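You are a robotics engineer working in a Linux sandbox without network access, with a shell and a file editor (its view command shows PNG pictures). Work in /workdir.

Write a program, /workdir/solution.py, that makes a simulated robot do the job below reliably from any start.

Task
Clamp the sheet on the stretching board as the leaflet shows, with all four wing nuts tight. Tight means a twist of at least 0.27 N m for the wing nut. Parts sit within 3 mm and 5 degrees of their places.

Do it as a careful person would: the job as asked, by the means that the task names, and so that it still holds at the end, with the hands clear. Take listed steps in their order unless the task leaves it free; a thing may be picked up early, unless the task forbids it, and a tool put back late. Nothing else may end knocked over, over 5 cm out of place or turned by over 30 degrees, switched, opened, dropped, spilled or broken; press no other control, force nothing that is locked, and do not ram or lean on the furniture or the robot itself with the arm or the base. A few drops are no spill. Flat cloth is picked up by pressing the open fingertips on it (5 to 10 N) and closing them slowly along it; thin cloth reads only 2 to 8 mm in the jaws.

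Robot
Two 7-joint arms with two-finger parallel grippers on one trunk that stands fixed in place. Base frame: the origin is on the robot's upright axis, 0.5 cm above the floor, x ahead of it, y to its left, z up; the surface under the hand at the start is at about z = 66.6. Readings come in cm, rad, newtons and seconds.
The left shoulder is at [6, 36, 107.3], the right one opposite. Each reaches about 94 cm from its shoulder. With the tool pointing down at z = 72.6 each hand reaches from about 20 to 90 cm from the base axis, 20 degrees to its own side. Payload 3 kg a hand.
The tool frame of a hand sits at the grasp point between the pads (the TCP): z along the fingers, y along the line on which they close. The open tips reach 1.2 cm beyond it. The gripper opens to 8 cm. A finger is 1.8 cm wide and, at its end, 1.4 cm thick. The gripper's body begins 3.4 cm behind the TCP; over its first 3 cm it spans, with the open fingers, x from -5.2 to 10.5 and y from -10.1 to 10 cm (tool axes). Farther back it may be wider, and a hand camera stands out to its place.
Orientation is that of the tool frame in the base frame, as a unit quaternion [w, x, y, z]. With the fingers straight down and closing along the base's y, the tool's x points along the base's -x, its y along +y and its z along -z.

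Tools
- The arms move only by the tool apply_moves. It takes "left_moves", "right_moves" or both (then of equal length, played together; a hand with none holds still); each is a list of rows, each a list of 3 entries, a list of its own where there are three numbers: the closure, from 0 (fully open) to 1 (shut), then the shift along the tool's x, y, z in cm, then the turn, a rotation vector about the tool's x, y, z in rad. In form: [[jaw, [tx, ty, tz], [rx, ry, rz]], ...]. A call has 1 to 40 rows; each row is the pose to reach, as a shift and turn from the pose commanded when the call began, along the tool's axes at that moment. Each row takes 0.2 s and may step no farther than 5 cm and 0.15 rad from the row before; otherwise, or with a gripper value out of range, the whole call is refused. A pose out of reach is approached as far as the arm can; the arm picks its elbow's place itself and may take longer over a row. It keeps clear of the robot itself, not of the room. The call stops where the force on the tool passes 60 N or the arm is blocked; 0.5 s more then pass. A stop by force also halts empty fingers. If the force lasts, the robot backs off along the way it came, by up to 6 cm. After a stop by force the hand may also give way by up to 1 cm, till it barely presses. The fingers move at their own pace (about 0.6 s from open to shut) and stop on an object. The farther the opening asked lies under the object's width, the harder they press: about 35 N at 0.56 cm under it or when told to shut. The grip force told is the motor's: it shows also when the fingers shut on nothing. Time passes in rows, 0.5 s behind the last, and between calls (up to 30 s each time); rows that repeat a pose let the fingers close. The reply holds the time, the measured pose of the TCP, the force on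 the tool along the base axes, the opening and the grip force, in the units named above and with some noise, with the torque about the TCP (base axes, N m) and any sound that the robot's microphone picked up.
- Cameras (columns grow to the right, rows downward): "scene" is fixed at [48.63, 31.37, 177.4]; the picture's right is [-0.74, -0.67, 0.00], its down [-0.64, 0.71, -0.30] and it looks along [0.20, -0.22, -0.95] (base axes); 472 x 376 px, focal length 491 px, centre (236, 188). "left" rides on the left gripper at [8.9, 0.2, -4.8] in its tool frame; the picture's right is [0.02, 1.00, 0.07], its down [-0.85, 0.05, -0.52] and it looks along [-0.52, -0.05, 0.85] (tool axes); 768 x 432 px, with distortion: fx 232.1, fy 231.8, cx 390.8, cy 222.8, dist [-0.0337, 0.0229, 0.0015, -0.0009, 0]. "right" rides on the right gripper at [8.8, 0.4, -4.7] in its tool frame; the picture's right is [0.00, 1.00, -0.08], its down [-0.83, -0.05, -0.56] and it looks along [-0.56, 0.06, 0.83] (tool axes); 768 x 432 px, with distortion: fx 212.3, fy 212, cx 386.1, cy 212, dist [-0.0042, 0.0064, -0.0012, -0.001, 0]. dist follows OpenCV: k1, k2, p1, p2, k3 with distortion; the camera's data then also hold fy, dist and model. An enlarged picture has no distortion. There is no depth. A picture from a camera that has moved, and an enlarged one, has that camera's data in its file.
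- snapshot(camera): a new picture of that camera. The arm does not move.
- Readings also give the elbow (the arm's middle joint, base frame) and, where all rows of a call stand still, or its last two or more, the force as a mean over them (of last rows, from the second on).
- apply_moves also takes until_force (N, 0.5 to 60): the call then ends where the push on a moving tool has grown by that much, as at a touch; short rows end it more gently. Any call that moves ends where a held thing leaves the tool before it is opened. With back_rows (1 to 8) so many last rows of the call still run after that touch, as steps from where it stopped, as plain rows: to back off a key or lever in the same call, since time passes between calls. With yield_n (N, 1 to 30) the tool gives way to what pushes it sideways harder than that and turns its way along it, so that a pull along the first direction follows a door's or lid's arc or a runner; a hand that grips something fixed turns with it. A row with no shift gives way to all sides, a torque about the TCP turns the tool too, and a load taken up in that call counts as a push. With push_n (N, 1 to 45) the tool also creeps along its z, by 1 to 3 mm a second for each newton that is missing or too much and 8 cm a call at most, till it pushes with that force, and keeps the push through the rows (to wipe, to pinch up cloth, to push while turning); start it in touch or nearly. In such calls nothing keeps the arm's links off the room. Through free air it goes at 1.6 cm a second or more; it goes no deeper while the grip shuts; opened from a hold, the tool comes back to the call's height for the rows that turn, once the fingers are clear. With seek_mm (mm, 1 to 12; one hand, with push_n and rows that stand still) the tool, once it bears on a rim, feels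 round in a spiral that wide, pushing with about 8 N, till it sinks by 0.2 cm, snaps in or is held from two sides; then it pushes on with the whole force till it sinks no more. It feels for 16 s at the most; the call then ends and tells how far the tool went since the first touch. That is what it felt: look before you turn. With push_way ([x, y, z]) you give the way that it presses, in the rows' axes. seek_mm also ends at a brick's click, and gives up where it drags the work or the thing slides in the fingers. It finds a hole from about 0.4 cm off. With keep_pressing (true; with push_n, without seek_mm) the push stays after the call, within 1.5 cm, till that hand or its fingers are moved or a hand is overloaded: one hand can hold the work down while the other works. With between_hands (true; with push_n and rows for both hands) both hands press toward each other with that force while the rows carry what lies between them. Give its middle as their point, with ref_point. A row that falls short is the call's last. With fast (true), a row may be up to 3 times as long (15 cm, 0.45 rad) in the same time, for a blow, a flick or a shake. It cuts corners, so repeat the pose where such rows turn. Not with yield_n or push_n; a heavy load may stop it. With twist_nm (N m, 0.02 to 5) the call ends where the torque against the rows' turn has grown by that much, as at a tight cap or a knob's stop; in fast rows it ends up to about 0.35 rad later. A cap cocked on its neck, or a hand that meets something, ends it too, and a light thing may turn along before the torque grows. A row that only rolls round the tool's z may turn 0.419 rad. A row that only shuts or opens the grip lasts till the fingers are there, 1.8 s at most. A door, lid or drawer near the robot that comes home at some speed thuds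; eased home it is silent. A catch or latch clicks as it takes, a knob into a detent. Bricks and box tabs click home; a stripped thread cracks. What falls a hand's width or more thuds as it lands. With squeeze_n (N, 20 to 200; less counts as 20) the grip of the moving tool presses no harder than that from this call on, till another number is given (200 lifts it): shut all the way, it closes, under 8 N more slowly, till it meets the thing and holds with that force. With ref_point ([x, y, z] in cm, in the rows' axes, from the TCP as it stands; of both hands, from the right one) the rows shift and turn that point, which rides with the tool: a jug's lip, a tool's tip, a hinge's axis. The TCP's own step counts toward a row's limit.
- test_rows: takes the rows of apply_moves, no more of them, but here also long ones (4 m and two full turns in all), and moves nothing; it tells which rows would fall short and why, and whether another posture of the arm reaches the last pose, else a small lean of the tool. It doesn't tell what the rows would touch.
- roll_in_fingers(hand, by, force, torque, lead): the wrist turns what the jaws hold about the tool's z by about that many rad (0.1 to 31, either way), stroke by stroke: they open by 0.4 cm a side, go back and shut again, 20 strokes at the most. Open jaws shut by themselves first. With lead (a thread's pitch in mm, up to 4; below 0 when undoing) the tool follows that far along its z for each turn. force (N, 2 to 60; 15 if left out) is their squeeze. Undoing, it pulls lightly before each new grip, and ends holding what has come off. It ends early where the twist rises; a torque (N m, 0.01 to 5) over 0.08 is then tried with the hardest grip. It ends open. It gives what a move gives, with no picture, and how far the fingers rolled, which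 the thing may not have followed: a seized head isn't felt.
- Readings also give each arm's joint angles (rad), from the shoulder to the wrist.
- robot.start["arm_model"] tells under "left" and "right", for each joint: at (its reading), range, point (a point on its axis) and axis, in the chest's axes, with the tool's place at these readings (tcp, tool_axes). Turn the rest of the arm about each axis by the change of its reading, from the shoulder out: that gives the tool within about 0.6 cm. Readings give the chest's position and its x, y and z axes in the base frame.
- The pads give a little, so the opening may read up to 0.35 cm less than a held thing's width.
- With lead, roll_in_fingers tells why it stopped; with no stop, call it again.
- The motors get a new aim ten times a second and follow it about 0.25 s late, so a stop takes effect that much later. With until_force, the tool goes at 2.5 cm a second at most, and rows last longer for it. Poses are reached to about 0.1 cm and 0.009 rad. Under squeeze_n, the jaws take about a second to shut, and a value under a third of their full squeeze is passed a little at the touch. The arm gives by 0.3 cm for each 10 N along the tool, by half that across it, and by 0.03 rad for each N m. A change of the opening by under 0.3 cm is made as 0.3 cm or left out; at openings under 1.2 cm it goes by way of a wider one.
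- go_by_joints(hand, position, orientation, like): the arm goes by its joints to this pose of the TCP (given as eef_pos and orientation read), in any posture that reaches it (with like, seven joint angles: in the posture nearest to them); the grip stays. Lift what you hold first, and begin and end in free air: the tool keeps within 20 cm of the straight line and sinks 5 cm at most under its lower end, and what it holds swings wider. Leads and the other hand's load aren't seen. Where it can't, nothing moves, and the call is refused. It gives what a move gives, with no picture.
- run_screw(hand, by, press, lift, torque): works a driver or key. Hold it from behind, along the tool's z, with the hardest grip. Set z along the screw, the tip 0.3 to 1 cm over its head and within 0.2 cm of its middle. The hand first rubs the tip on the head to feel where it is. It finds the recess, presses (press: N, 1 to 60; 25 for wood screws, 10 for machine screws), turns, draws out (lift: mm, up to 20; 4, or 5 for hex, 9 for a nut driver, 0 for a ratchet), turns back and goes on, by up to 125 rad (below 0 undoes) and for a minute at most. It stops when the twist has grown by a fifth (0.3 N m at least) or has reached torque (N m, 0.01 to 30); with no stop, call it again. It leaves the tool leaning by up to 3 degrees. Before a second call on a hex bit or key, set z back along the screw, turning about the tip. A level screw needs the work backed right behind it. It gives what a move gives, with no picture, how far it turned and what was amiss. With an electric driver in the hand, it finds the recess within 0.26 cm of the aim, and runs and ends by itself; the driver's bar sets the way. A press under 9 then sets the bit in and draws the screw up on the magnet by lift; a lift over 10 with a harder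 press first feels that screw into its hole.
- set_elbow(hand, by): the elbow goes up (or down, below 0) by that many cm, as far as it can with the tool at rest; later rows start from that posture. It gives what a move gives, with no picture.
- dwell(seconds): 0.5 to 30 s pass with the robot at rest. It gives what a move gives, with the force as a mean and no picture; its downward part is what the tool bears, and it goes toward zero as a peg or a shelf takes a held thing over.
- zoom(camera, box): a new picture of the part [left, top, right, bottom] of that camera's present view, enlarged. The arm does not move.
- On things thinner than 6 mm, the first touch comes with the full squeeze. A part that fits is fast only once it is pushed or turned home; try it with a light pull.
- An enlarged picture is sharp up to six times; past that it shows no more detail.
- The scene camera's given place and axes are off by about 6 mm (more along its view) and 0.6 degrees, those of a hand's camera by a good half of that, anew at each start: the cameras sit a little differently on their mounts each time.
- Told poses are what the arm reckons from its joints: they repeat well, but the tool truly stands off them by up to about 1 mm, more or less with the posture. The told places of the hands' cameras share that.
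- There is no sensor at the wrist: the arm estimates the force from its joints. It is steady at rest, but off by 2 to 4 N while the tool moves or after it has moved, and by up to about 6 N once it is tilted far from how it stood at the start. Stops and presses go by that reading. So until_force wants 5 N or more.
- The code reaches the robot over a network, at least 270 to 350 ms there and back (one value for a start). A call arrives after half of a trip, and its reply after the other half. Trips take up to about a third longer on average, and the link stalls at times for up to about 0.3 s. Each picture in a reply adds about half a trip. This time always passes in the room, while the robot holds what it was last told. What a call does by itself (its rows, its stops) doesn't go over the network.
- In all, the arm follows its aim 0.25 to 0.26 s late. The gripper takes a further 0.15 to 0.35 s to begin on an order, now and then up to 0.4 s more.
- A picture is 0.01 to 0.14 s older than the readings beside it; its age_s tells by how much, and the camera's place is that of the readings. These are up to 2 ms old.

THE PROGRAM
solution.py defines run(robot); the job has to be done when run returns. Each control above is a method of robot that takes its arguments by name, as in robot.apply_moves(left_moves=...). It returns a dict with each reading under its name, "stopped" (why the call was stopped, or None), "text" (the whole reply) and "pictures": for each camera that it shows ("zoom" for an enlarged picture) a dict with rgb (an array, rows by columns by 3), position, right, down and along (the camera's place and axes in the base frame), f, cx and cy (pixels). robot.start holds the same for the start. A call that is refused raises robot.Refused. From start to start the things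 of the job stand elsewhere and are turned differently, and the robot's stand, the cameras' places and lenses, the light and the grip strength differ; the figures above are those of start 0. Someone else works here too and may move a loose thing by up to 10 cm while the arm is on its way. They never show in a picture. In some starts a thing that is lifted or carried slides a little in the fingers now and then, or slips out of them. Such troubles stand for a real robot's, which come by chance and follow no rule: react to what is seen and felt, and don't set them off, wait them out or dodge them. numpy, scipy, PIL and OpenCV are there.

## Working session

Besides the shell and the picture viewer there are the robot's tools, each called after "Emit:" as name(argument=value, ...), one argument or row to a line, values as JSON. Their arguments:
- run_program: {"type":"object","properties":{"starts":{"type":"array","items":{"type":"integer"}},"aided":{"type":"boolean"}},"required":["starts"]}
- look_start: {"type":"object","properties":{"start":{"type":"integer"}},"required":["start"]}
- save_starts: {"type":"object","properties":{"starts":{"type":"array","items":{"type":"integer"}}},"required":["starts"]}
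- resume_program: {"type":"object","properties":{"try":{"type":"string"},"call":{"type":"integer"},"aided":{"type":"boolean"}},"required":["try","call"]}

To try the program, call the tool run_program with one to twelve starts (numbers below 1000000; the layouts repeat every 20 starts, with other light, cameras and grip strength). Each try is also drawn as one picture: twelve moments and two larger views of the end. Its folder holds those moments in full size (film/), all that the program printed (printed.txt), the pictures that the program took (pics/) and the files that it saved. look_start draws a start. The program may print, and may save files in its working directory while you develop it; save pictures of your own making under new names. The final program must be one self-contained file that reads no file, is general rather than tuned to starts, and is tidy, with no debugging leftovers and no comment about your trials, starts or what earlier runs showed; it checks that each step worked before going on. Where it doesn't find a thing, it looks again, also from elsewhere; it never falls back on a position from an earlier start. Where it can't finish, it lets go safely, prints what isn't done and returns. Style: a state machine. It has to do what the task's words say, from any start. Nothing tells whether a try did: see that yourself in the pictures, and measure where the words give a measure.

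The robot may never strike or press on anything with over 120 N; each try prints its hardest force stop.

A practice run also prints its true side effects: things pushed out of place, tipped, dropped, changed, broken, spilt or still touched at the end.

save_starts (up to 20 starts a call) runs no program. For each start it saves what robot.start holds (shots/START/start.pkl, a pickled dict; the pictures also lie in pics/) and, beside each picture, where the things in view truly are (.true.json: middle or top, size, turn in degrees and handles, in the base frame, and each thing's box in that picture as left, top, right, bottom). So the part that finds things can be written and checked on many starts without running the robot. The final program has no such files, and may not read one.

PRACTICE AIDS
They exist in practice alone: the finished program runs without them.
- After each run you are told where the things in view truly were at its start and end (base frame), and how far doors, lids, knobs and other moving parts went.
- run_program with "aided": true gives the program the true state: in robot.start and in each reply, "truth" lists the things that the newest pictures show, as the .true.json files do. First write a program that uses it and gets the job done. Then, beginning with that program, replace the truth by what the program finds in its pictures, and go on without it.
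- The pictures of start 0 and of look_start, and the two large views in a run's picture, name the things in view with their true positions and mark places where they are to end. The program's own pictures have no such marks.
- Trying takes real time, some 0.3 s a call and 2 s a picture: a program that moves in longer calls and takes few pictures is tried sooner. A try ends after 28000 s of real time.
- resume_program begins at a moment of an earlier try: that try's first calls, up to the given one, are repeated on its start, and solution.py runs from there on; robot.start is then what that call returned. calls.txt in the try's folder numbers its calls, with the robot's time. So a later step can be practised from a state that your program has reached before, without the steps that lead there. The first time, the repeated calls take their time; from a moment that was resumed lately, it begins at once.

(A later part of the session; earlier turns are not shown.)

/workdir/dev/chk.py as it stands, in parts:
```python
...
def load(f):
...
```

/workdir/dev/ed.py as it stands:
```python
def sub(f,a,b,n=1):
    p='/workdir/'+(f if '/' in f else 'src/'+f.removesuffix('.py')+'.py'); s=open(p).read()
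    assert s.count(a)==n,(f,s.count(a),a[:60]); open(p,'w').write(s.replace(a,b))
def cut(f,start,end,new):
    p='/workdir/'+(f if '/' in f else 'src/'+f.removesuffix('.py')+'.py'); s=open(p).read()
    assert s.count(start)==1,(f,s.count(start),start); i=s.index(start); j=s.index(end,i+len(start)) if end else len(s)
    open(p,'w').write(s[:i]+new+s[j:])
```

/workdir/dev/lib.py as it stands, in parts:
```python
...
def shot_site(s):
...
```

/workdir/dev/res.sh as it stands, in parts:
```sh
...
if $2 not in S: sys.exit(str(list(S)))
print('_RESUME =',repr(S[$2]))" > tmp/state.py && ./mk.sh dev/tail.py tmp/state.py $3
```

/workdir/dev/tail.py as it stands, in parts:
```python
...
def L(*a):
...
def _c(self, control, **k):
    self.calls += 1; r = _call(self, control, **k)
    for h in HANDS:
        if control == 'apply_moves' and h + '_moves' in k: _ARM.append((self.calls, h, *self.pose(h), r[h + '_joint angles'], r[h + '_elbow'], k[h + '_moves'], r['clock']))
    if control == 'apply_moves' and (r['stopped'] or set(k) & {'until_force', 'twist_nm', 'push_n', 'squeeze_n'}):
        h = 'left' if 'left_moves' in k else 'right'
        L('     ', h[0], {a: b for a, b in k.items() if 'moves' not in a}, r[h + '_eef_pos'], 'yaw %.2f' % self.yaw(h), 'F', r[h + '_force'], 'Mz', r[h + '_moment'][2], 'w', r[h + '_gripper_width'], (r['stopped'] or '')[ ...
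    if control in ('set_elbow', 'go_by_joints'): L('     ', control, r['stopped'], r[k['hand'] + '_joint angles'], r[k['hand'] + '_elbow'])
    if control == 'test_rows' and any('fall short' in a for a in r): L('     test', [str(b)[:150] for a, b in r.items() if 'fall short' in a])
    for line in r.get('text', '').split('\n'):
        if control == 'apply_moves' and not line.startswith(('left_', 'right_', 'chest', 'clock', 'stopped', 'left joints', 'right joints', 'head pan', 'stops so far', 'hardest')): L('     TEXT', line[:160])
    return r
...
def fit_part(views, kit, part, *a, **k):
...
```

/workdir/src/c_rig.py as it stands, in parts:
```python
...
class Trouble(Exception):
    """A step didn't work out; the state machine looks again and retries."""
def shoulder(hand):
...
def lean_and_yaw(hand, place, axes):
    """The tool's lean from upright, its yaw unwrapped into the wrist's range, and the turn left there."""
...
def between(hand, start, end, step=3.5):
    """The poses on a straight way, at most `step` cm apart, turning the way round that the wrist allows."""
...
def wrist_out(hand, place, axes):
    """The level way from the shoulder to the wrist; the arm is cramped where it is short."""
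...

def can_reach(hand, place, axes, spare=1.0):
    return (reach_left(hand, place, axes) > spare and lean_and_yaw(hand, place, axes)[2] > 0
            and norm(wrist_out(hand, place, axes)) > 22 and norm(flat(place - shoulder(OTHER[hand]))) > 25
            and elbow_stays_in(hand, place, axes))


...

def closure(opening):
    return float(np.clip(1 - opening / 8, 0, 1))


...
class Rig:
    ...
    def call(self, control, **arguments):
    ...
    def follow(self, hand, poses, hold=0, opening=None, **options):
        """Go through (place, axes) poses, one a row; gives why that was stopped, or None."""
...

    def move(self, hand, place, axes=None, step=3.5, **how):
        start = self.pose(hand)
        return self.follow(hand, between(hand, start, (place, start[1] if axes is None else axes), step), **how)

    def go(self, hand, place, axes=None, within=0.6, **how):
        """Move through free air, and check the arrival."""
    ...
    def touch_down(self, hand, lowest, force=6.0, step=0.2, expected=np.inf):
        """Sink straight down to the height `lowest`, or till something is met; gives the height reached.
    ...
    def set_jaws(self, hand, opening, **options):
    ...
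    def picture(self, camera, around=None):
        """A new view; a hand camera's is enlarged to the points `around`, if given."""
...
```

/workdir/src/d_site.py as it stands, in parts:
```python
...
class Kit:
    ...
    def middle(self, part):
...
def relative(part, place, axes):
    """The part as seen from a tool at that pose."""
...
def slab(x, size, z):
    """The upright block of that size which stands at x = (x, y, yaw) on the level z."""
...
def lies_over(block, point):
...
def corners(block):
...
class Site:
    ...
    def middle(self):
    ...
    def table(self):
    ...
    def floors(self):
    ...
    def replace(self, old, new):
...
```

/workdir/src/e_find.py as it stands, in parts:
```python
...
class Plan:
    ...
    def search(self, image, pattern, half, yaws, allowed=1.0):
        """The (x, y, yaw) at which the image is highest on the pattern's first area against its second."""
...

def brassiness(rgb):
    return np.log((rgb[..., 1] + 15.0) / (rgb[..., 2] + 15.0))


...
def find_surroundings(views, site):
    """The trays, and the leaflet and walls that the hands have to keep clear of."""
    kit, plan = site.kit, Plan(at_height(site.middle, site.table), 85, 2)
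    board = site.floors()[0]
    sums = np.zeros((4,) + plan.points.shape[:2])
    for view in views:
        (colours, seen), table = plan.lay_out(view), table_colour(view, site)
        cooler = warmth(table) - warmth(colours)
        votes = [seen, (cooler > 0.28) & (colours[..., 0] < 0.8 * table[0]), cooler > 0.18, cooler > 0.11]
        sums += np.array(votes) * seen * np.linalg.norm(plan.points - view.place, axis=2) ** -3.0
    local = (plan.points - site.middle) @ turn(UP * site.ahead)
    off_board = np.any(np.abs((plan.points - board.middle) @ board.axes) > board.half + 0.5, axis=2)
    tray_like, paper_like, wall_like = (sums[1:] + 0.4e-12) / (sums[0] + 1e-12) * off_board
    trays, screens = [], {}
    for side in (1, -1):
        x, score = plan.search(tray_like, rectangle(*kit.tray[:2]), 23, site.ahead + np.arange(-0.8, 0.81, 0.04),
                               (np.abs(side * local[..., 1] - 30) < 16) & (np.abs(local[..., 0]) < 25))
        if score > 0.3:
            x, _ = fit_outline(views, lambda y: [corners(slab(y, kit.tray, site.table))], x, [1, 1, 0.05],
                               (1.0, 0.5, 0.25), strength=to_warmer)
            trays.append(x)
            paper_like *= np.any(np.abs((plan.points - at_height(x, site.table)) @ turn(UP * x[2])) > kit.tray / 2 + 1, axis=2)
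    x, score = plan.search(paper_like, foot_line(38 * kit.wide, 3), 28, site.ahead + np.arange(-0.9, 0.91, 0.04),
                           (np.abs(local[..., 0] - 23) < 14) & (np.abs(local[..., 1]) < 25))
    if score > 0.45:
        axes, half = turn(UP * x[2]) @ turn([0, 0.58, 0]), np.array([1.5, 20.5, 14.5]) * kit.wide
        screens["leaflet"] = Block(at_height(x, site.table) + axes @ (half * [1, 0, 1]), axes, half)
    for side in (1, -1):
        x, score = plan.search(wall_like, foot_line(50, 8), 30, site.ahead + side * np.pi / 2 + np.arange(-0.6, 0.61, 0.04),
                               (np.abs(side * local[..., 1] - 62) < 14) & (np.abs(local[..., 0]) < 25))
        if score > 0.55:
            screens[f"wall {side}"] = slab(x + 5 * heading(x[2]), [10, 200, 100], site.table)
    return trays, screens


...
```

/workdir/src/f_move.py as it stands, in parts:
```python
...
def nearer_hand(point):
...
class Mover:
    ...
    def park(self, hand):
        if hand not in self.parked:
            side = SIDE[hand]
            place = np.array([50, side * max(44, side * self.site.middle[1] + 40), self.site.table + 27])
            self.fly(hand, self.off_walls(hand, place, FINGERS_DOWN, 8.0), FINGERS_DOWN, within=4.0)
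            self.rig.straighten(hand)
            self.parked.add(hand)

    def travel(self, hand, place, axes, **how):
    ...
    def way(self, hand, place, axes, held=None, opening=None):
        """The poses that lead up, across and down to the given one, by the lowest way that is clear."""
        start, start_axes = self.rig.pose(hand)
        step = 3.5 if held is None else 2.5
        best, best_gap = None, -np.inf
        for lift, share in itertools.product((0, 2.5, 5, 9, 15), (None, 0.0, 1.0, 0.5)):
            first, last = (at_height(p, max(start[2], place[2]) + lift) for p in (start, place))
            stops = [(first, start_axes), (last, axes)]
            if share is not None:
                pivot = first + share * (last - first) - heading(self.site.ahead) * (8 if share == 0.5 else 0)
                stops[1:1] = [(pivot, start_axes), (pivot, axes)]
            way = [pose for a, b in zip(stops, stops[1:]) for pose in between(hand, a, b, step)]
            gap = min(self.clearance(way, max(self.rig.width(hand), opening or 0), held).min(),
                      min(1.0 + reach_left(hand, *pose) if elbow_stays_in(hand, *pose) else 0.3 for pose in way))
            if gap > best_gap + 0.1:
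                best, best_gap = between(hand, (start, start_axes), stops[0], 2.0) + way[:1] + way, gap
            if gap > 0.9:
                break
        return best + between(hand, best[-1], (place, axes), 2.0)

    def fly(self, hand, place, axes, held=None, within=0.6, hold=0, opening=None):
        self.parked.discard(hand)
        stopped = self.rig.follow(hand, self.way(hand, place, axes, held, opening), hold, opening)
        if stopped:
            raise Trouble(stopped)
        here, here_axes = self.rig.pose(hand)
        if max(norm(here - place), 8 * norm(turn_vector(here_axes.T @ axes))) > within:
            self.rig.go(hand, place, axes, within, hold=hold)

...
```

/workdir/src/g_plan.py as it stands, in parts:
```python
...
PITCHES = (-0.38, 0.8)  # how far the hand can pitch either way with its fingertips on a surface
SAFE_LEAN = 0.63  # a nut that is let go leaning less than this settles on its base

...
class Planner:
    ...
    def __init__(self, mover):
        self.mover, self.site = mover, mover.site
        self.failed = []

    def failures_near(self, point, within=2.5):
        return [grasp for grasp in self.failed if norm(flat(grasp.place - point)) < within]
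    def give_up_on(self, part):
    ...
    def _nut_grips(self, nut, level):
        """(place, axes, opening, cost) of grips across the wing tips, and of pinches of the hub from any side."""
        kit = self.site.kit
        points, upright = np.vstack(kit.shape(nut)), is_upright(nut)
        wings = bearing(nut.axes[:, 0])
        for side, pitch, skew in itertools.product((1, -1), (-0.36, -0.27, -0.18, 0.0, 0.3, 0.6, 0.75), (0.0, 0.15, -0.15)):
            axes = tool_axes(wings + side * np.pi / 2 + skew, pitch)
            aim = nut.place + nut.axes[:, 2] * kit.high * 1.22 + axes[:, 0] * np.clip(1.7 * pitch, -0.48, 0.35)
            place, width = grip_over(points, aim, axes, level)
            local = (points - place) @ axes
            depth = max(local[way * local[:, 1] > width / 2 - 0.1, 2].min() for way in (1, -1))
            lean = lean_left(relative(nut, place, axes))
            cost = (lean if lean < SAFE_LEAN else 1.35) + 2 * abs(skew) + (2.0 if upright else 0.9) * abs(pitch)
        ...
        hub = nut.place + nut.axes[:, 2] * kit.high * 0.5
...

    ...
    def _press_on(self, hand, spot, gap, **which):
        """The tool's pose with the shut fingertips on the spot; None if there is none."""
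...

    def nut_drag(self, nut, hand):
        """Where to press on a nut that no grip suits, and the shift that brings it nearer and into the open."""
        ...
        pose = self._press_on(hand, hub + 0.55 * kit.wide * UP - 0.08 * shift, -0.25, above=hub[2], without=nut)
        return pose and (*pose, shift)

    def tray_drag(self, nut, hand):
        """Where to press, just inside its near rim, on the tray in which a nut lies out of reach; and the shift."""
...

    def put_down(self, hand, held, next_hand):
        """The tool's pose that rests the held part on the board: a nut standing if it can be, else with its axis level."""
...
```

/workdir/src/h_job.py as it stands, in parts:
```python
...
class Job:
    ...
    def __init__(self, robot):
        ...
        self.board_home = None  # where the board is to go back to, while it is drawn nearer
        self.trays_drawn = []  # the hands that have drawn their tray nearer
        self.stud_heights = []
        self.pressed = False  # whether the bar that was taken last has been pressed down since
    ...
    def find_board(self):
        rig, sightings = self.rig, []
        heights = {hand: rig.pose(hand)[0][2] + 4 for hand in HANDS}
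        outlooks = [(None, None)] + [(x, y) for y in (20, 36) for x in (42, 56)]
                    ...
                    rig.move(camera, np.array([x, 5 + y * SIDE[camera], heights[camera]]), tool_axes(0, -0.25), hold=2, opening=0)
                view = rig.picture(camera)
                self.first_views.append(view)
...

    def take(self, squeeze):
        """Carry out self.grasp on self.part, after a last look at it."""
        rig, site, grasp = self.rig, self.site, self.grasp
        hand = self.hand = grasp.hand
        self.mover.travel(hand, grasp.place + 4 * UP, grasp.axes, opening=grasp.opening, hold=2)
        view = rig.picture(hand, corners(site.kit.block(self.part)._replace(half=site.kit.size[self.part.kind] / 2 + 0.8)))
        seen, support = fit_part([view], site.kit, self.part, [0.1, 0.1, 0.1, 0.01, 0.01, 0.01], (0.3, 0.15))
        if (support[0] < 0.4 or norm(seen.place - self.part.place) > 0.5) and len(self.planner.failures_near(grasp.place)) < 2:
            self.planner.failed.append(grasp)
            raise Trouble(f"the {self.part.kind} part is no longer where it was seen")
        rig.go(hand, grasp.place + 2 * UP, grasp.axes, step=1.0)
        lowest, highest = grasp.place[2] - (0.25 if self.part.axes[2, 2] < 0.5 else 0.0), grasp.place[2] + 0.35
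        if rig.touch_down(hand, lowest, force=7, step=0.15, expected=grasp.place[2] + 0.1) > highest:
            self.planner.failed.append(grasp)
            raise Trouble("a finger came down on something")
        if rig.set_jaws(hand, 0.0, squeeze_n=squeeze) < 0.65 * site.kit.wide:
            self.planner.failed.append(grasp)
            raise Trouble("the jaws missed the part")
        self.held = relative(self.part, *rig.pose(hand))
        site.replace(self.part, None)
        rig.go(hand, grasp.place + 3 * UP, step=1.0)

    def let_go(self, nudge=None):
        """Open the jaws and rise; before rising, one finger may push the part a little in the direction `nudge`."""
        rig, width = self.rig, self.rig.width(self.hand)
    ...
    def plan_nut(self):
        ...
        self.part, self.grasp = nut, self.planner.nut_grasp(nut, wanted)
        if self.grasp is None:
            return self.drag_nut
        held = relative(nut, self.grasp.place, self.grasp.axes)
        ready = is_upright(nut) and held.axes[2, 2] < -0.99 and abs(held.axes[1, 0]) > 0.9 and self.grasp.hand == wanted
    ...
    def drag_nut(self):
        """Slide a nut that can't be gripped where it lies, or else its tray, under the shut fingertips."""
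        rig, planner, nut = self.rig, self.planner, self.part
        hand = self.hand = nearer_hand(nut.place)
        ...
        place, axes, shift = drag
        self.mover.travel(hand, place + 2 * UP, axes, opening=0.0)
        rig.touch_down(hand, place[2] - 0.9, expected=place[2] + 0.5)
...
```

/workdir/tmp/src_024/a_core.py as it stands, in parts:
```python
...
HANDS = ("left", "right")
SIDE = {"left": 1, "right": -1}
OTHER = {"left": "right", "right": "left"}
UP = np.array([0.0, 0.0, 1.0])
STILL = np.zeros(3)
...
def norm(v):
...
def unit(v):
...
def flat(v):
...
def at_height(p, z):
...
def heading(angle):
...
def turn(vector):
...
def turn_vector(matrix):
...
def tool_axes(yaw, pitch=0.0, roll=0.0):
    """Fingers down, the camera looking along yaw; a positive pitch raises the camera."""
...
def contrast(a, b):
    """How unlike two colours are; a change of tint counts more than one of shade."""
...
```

View /workdir/tmp/m.png

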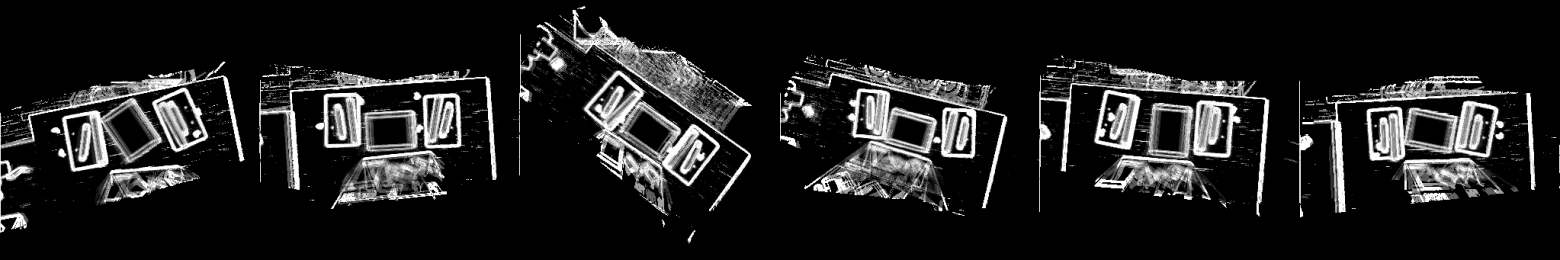

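```bash
cd /workdir && cat > tmp/e.py <<'E'
exec(open('dev/ed.py').read())
# walls
sub('e_find','''        votes = [seen, (cooler > 0.28) & (colours[..., 0] < 0.8 * table[0]), cooler > 0.18, cooler > 0.11]
''','''        edge = np.maximum(*[contrast(np.roll(colours, 1, axis), np.roll(colours, -1, axis)) for axis in (0, 1)])
        votes = [seen, (cooler > 0.28) & (colours[..., 0] < 0.8 * table[0]), cooler > 0.18, edge > 0.1]
''')
sub('e_find','tray_like, paper_like, wall_like =','tray_like, paper_like, edge_like =')
cut('e_find','''    for side in (1, -1):
        x, score = plan.search(wall_like''','    return trays, screens','''    for side in (1, -1):  # a wall shows as an end of the table with nothing to be seen beyond it
        x, score = plan.search(edge_like, last_line, 30, site.ahead + side * np.pi / 2 + np.arange(-0.6, 0.61, 0.03),
                               (np.abs(side * local[..., 1] - 62) < 14) & (np.abs(local[..., 0]) < 25))
        across = (plan.points - at_height(x, site.table)) @ turn(UP * x[2])
        beyond = edge_like[(across[..., 0] > 4) & (np.abs(across[..., 1]) < 45) & (sums[0] > 0)]
        if score > 0.8 and beyond.sum() < 0.07 * len(beyond):
            screens[f"wall {side}"] = slab(x + 5 * heading(x[2]), [10, 200, 100], site.table)
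''')
sub('e_find','''def brassiness(rgb):''','''def last_line(u, v):
    return (np.abs(u) < 0.6) & (np.abs(v) < 20), (u > 3) & (u < 20) & (np.abs(v) < 20)


def brassiness(rgb):''')
# kinematics
sub('c_rig','''def closure(opening):''','''def linkage(model, angles):
    """For these joint angles, in the chest's axes: the TCP, the tool's axes, and a point on each joint's axis and its way."""
    origin, axes, points, ways = STILL, np.eye(3), [], []
    for at, point, way, angle in zip(model["at"], np.array(model["point"]), np.array(model["axis"]), angles):
        points.append(origin + axes @ point)
        ways.append(axes @ way)
        axes = axes @ turn(way * (angle - at))
        origin = points[-1] - axes @ point
    return origin + axes @ model["tcp"], axes @ np.transpose(model["tool_axes"]), np.array(points), np.array(ways)


def foresee_elbows(model, angles, poses):
    """The elbow's place for each pose, in the chest's axes, when the joints move as little as they can."""
    for place, axes in poses:
        for _ in range(3):
            tcp, tool, points, ways = linkage(model, angles)
            rates = np.vstack([np.cross(ways, tcp - points).T / 100, ways.T])
            miss = np.r_[(place - tcp) / 100, turn_vector(axes @ tool.T)]
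            angles = angles + rates.T @ np.linalg.solve(rates @ rates.T + 1e-4 * np.eye(6), miss)
            angles = np.clip(angles, *np.transpose(model["range"]))
        yield points[3]


def closure(opening):''')
sub('c_rig','''    def move(self, hand, place''','''    def glide(self, hand, poses, hold, opening):
        """Follow the poses through free air, raising the elbow wherever it is about to swing out beside the robot."""
        chest = np.array(self.now["chest position"])
        for _ in range(4):
            elbows = foresee_elbows(self.robot.start["arm_model"][hand], self.now[hand + "_joint angles"],
                                    [(place - chest, axes) for place, axes in poses])
            count = next((i for i, elbow in enumerate(elbows) if swings_out(hand, chest + elbow, *poses[i])), None)
            if count is None:
                break
            stopped = self.follow(hand, poses[:count + 1], opening=opening)
            if stopped:
                return stopped
            self.call("set_elbow", hand=hand, by=30.0)
            poses = between(hand, self.pose(hand), poses[count]) + poses[count + 1:]
        return self.follow(hand, poses, hold, opening)

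    def move(self, hand, place''')
sub('c_rig','''def can_reach(''','''def swings_out(hand, elbow, place, axes):
    """Whether the elbow is outside the shoulder, and farther out than it would be if it stood upright."""
    aside = np.cross(UP, unit(wrist_out(hand, place, axes)))
    return min(SIDE[hand] * (elbow - shoulder(hand)) @ np.column_stack([aside, [0, 1, 0]])) > 3.5


def can_reach(''')
sub('c_rig','lean_and_yaw(hand, place, axes)[2] > 0\n','lean_and_yaw(hand, place, axes)[2] > 0.2\n')
sub('f_move','self.rig.follow(hand, self.way(','self.rig.glide(hand, self.way(')
sub('f_move','''            side = SIDE[hand]
            place = np.array([50, side * max(44, side * self.site.middle[1] + 40), self.site.table + 27])
''','''            place = np.array([50, self.site.middle[1] + 41 * SIDE[hand], self.site.table + 27])
''')
sub('f_move','''by the lowest way that is clear."""''','''by the lowest way that is clear.

        While the other hand is at work, the way slants so as to pass under its arm.
        """''')
sub('f_move','''            first, last = (at_height(p, max(start[2], place[2]) + lift) for p in (start, place))
''','''            first, last = (at_height(p, max(p[2], level) + lift) for p in (start, place))
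''')
sub('f_move','''        step = 3.5 if held is None else 2.5
''','''        step = 3.5 if held is None else 2.5
        level = max(start[2], place[2]) if OTHER[hand] in self.parked else self.site.bar_top + 5.0
''')
# grasps
cut('h_job','    def take(','    def let_go','''    def take(self, squeeze):
        """Carry out self.grasp on self.part, after a last look at it."""
        rig, site, grasp = self.rig, self.site, self.grasp
        hand = self.hand = grasp.hand
        self.planner.failed.append(grasp)  # till it has worked
        self.mover.travel(hand, grasp.place + 4 * UP, grasp.axes, opening=grasp.opening, hold=2)
        block = site.kit.block(self.part)
        view = rig.picture(hand, corners(block._replace(half=block.half + 0.8)))
        seen, support = fit_part([view], site.kit, self.part, [0.1, 0.1, 0.1, 0.01, 0.01, 0.01], (0.3, 0.15))
        moved = support[0] < 0.4 or norm(seen.place - self.part.place) > 0.5
        if moved and len(self.planner.failures_near(grasp.place)) < 3:
            raise Trouble(f"the {self.part.kind} part is no longer where it was seen")
        rig.go(hand, grasp.place + 2 * UP, grasp.axes, step=1.0)
        lowest = grasp.place[2] - (0.25 if self.part.axes[2, 2] < 0.5 else 0.0)
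        if rig.touch_down(hand, lowest, force=7, step=0.15, expected=grasp.place[2] + 0.1) > grasp.place[2] + 0.35:
            raise Trouble("a finger came down on something")
        if rig.set_jaws(hand, 0.0, squeeze_n=squeeze) < 0.65 * site.kit.wide:
            raise Trouble("the jaws missed the part")
        self.held = relative(self.part, *rig.pose(hand))
        site.replace(self.part, None)
        rig.go(hand, grasp.place + 3 * UP, step=1.0)
        self.planner.failed.pop()

''')
sub('h_job','''        if self.grasp is None:
            return self.drag_nut
''','''        if self.grasp is None or self.grasp.cost > POOR_GRIP + 0.3 * self.drags:
            self.drag = self.planner.nut_drag(nut) or self.grasp is None and self.planner.tray_drag(nut)
            if self.drag:
                return self.drag_nut
        if self.grasp is None:
            self.planner.give_up_on(nut)
            raise Trouble("there is no way to get at a wing nut")
''')
cut('h_job','''        rig, planner, nut = self.rig, self.planner, self.part''','''        self.mover.travel(hand, place + 2 * UP''','''        rig, (hand, place, axes, shift) = self.rig, self.drag
        self.hand, self.drags = hand, self.drags + 1
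''')
sub('h_job','''        self.trays_drawn = []  # the hands that have drawn their tray nearer
''','''        self.drag, self.drags = None, 0  # how to slide a nut that lies awkwardly, and how often that was done
''')
sub('g_plan','''        self.failed = []
''','''        self.failed = []
        self.trays_drawn = set()
''')
sub('g_plan','SAFE_LEAN =','POOR_GRIP = 3.0  # a nut whose best grip costs more is first slid to a better place\nSAFE_LEAN =')
sub('g_plan','''    def nut_drag(self, nut, hand):''','''    def nut_drag(self, nut):''')
sub('g_plan','''        kit = self.site.kit
        hub = nut.place + nut.axes[:, 2] * 0.5 * kit.high
        blocks''','''        kit, hand = self.site.kit, nearer_hand(nut.place)
        hub = nut.place + nut.axes[:, 2] * 0.5 * kit.high
        blocks''')
sub('g_plan','return pose and (*pose, shift)','return pose and (hand, *pose, shift)')
cut('g_plan','''    def tray_drag''','    def put_down','''    def tray_drag(self, nut):
        """The same for the tray in which a nut lies out of reach: it is pressed inside its near rim, and drawn only once."""
        hand = nearer_hand(nut.place)
        inward = unit(flat(shoulder(hand) - nut.place))
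        for tray, nearer in itertools.product(self.site.floors()[1:], np.arange(16.0, 0.0, -0.5)):
            spot = tray.middle + tray.half[2] * UP + nearer * inward
            if hand not in self.trays_drawn and lies_over(tray, self.site.kit.middle(nut)) and lies_over(tray, spot):
                pose = self._press_on(hand, spot, 0.2, above=spot[2] + 0.2)
                if pose:
                    self.trays_drawn.add(hand)
                    return (hand, *pose, 3.8 * inward)
        return None

''')
cut('h_job','''        heights = {hand: rig.pose(hand)[0][2] + 4''','''                view = rig.picture(camera)''','''        heights = {hand: self.rig.robot.start[hand + "_eef_pos"][2] + 7 for hand in HANDS}
        outlooks = [None] + [(x, y, pitch) for y in (18, 34) for x, pitch in ((50, 0.3), (44, -0.15), (64, 0.3), (40, 0.4))]
        for outlook in outlooks:
            for camera in HANDS + ("scene",):
                if outlook is not None and camera in HANDS:
                    x, y, pitch = outlook
                    rig.move(camera, np.array([x, 5 + y * SIDE[camera], heights[camera]]), tool_axes(0, pitch), hold=2, opening=0)
''')
sub('dev/tail.py','''L('     ', control, r['stopped'], r[k['hand'] + '_joint angles'], r[k['hand'] + '_elbow'])''','''L('     ', control, r['stopped'], r[k['hand'] + '_joint angles'], r[k['hand'] + '_elbow']); _ARM.append((self.calls, k['hand'], *self.pose(k['hand']), r[k['hand'] + '_joint angles'], r[k['hand'] + '_elbow'], [], r['clock']))''')
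E
python3 tmp/e.py; cat > tmp/t6.py <<'E'
exec(open('dev/lib.py').read())
st=pickle.load(open('shots/0/start.pkl','rb')); M=st['arm_model']; C=np.array([0,0,107.3])
for run in ('026_start178','026_start163','026_start173','026_start165'):
    last={}; E=[]; n=0; Y={'left':[0],'right':[0]}
    for c,h,p,ax,q,e,rows,clk in pickle.load(open(f'runs/{run}/arm.pkl','rb')):
        if h in last:
            p0,a0,q0,e0=last[h]
            if len(rows)>6 and norm(p0+a0@rows[-1][1]-p)<.5 and norm(p-p0)>8:
                poses=[(p0+a0@r[1],a0@turn(r[2])) for r in rows]
                el=[C+x for x in foresee_elbows(M[h],q0,[(a-C,b) for a,b in poses])]; E.append(norm(el[-1]-e)); Y[h]+=[abs(x[1]) for x in el]
                n+=any(swings_out(h,x,*po) for x,po in zip(el,poses)) and not swings_out(h,np.array(e0),p0,a0)
        last[h]=(p,ax,q,e)
    print(len(E),np.percentile(E,[50,75,90,97]),n,max(Y['left']),max(Y['right']))
print([(s,round(pickle.load(open(f'shots/{s}/start.pkl','rb'))['left_eef_pos'][2]-shot_site(s)[0].table),round(pickle.load(open(f'shots/{s}/start.pkl','rb'))['right_eef_pos'][2]-shot_site(s)[0].table)) for s in range(20)])
E
python3 tmp/t6.py
```

```text
153 [0.124 0.225 0.357 0.611] 4 45.50059249700971 45.29081040921986
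214 [ 0.136  0.28   1.848 16.677] 17 42.23316309417853 53.672609489348794
138 [0.138 0.283 0.476 4.263] 3 38.689324909320995 53.978603357796544
247 [0.17  0.285 0.373 0.486] 16 43.45884582684253 40.27924172755524
[(0, 28, 30), (1, 30, 30), (2, 30, 25), (3, 31, 27), (4, 27, 26), (5, 27, 28), (6, 28, 31), (7, 26, 34), (8, 28, 31), (9, 28, 27), (10, 28, 33), (11, 32, 29), (12, 34, 28), (13, 26, 33), (14, 32, 35), (15, 31, 29), (16, 35, 27), (17, 35, 28), (18, 35, 30), (19, 26, 31)]
```

```bash
cd /workdir && cat mk.sh && ./mk.sh dev/tail.py && wc -l solution.py src/*.py && cat dev/tail.py
```

```text
#!/bin/sh
# mk.sh [dev files...]: builds solution.py from the sources, plus any development add-ons
cd /workdir; cat src/[a-h]*.py "$@" > solution.py; python3 -c "import solution"
  2295 solution.py
   270 src/a_core.py
    99 src/b_sheet.py
   295 src/c_rig.py
   214 src/d_site.py
   331 src/e_find.py
   156 src/f_move.py
   262 src/g_plan.py
   571 src/h_job.py
  4493 total


# ======== development logging (not part of the final program)
import pickle, time, traceback
np.set_printoptions(precision=2, suppress=True, linewidth=200)
_F = None; _J = None; _PICS = []; _ARM = []
def L(*a):
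    print('%6.1f #%d' % (_J.rig.now['clock'], _J.rig.calls), *a, file=_F); _F.flush()
def _truth(P, names=('nut', 'bar')):
    T = [t for t in _J.rig.now.get('truth', []) if t['name'].endswith(names)]
    if not T: return ''
    t = min(T, key=lambda t: norm(np.array(t['centre']) - P)); return 'TRUE %s y%s t%s' % (t['centre'], t['yaw'], t['tilt'])
def _fmt(v):
    if isinstance(v, Part): return '%s%s x%s z%s' % (v.kind, v.place, v.axes[:, 0], v.axes[:, 2])
    if isinstance(v, Grasp): return 'grasp %s %s yaw %.2f pitch %.2f open %.1f cost %.2f' % (v.hand, v.place, bearing(-v.axes[:, 0]), np.arcsin(v.axes[2, 0]), v.opening, v.cost)
    if isinstance(v, Block): return 'B%s' % v.middle
    if isinstance(v, dict): return str({k: _fmt(x) for k, x in v.items()})
    if isinstance(v, (list, tuple)): return '(' + ', '.join(_fmt(x) for x in v) + ')'
    if isinstance(v, np.ndarray) and v.shape == (3, 3): return 'yaw %.2f pitch %.2f' % (bearing(-v[:, 0]), np.arcsin(v[2, 0]))
    if isinstance(v, float): return '%.2f' % v
    return getattr(v, '__name__', str(v))
def _spy(owner, name, extra=None):
    f = owner[name] if isinstance(owner, dict) else getattr(owner, name)
    def g(*a, **k):
        try: r = f(*a, **k)
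        except Trouble as e: L('  !!', name, e); raise
        L('  ' * (owner is not Job), name, '->', _fmt(r) if not isinstance(r, View) else '', extra(r, a) if extra else ''); return r
    g.__name__ = name
    owner.__setitem__(name, g) if isinstance(owner, dict) else setattr(owner, name, g)
_call = Rig.call; Rig.calls = 0
def _c(self, control, **k):
    self.calls += 1; r = _call(self, control, **k)
    for h in HANDS:
        if control == 'apply_moves' and h + '_moves' in k: _ARM.append((self.calls, h, *self.pose(h), r[h + '_joint angles'], r[h + '_elbow'], k[h + '_moves'], r['clock']))
    if control == 'apply_moves' and (r['stopped'] or set(k) & {'until_force', 'twist_nm', 'push_n', 'squeeze_n'}):
        h = 'left' if 'left_moves' in k else 'right'
        L('     ', h[0], {a: b for a, b in k.items() if 'moves' not in a}, r[h + '_eef_pos'], 'yaw %.2f' % self.yaw(h), 'F', r[h + '_force'], 'Mz', r[h + '_moment'][2], 'w', r[h + '_gripper_width'], (r['stopped'] or '')[:80])
    if control in ('set_elbow', 'go_by_joints'): L('     ', control, r['stopped'], r[k['hand'] + '_joint angles'], r[k['hand'] + '_elbow']); _ARM.append((self.calls, k['hand'], *self.pose(k['hand']), r[k['hand'] + '_joint angles'], r[k['hand'] + '_elbow'], [], r['clock']))
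    if control == 'test_rows' and any('fall short' in a for a in r): L('     test', [str(b)[:150] for a, b in r.items() if 'fall short' in a])
    for line in r.get('text', '').split('\n'):
        if control == 'apply_moves' and not line.startswith(('left_', 'right_', 'chest', 'clock', 'stopped', 'left joints', 'right joints', 'head pan', 'stops so far', 'hardest')): L('     TEXT', line[:160])
    return r
Rig.call = _c
_pic = Rig.picture
def _p(self, camera, around=None):
    v = _pic(self, camera, around); d = dict(v.__dict__); del d['smooth']
    d['rgb'] = cv2.imencode('.jpg', d['rgb'], [cv2.IMWRITE_JPEG_QUALITY, 97, cv2.IMWRITE_JPEG_SAMPLING_FACTOR, cv2.IMWRITE_JPEG_SAMPLING_FACTOR_444])[1]; d['free'] = cv2.imencode('.png', d['free'])[1]
    s = _J.site
    _PICS.append(dict(call=self.calls, by=[f.name for f in traceback.extract_stack()[:-1] if f.name not in ('g', 'run')][-4:], camera=camera, view=d, truth=self.now.get('truth'),
                      sheet=None if s is None else s.sheet.copy(), high=None if s is None else s.kit.high, seated=None if s is None else set(s.seated), held=None if _J.held is None else tuple(_J.held), pose=self.pose(camera) if camera in HANDS else None))
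    return v
Rig.picture = _p
for n in 'find_board calibrate survey choose draw_board return_board put_down relay_bar part_bars fetch_bar seat_bar check_bar press_bar plan_nut drag_nut start_nut hold_board return_to_nut turn_nut check_nut recover'.split(): _spy(Job, n, lambda r, a: '')
_spy(Job, 'held_twist', lambda r, a: 'open Mz %.2f other %s' % (_J.rig.twist(_J.hand), _J.rig.now[OTHER[_J.hand] + '_force']))
_spy(Job, 'see_held_bar', lambda r, a: _truth(r.place, 'bar') + ' HELD ' + _fmt(_J.held))
_spy(Mover, 'measure_stud', lambda r, a: 'off %s kz %.3f' % (r - _J.site.stud(a[2]), _J.site.kit.high))
_spy(Mover, 'measure_nut', lambda r, a: _truth(a[2], 'nut'))
for n in 'bar_grasp nut_grasp nut_drag tray_drag put_down hold_spot'.split(): _spy(Planner, n)
for n in 'find_surroundings room_in_front bar_on_studs'.split(): _spy(globals(), n)
_spy(Rig, 'straighten', lambda r, a: '%s %s' % (_J.rig.now[a[1] + '_joint angles'], _J.rig.now[a[1] + '_elbow']))
_spy(globals(), 'fit_board', lambda r, a: _truth(0, 'board'))
_fp = fit_part
def fit_part(views, kit, part, *a, **k):
    r = _fp(views, kit, part, *a, **k); by = traceback.extract_stack()[-2].name
    if by in ('take', 'check_bar', 'start_nut'): L('   fit in', by, 'shift', r[0].place - part.place, 'turn', turn_vector(r[0].axes @ part.axes.T), 'sup', np.array(r[1]), _truth(part.place))
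    return r
_td = Rig.touch_down
def _t(self, hand, lowest, *a, **k):
    r = _td(self, hand, lowest, *a, **k); L('     touch', traceback.extract_stack()[-2].name, '%.2f' % (r - lowest)); return r
Rig.touch_down = _t
_sv = Job.survey
def survey(self):
    r = _sv(self); L('   loose', [(p.kind, np.round(p.place, 1).tolist()) for p in self.site.loose], 'table %.2f' % self.site.table); return r
Job.survey = survey
MAX_TROUBLES = 8; _LIMIT = 2700; _STATES = {}; _RESUME = None
_ch = Job.choose
def choose(self):
    s, r = self.site, self.rig
    if r.now['clock'] - r.robot.start['clock'] > _LIMIT: print('DEV LIMIT'); return None
    _STATES[r.calls] = pickle.dumps(dict(high=s.kit.high, screens={k: tuple(b) for k, b in s.screens.items()}, loose=[tuple(p) for p in s.loose], parked=self.mover.parked,
        site={k: v for k, v in vars(s).items() if k not in ('kit', 'screens', 'loose')}, rig={k: getattr(r, k) for k in ('fix', 'mounts', 'jaw', 'calls')},
        job={k: getattr(self, k) for k in ('surveys', 'board_home', 'stud_heights', 'hand')}))
    return _ch(self)
Job.choose = choose
def _restore():
    d = pickle.loads(_RESUME); J = _J; s = J.site = Site(d['site']['sheet']); vars(s).update(d['site']); s.kit = Kit(s.wide(), d['high'])
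    s.screens = {k: Block(*b) for k, b in d['screens'].items()}; s.loose = [Part(*p) for p in d['loose']]; vars(J.rig).update(d['rig']); vars(J).update(d['job'])
    J.mover = Mover(J.rig, s); J.planner = Planner(J.mover); J.mover.parked = d['parked']
    for h in HANDS: J.rig.picture(h)
    return (lambda: experiment(J)) if 'experiment' in globals() else J.choose
def run(robot):
    global _F, _J
    if _RESUME: robot.start.update(robot.dwell(seconds=0.5))
    _F = open('log.txt', 'w'); _J = Job(robot)
    if _RESUME: _J.find_board = _restore
    try: _J.run()
    finally: pickle.dump(_PICS, open('views.pkl', 'wb')); pickle.dump(_ARM, open('arm.pkl', 'wb')); pickle.dump(_STATES, open('states.pkl', 'wb'))
```

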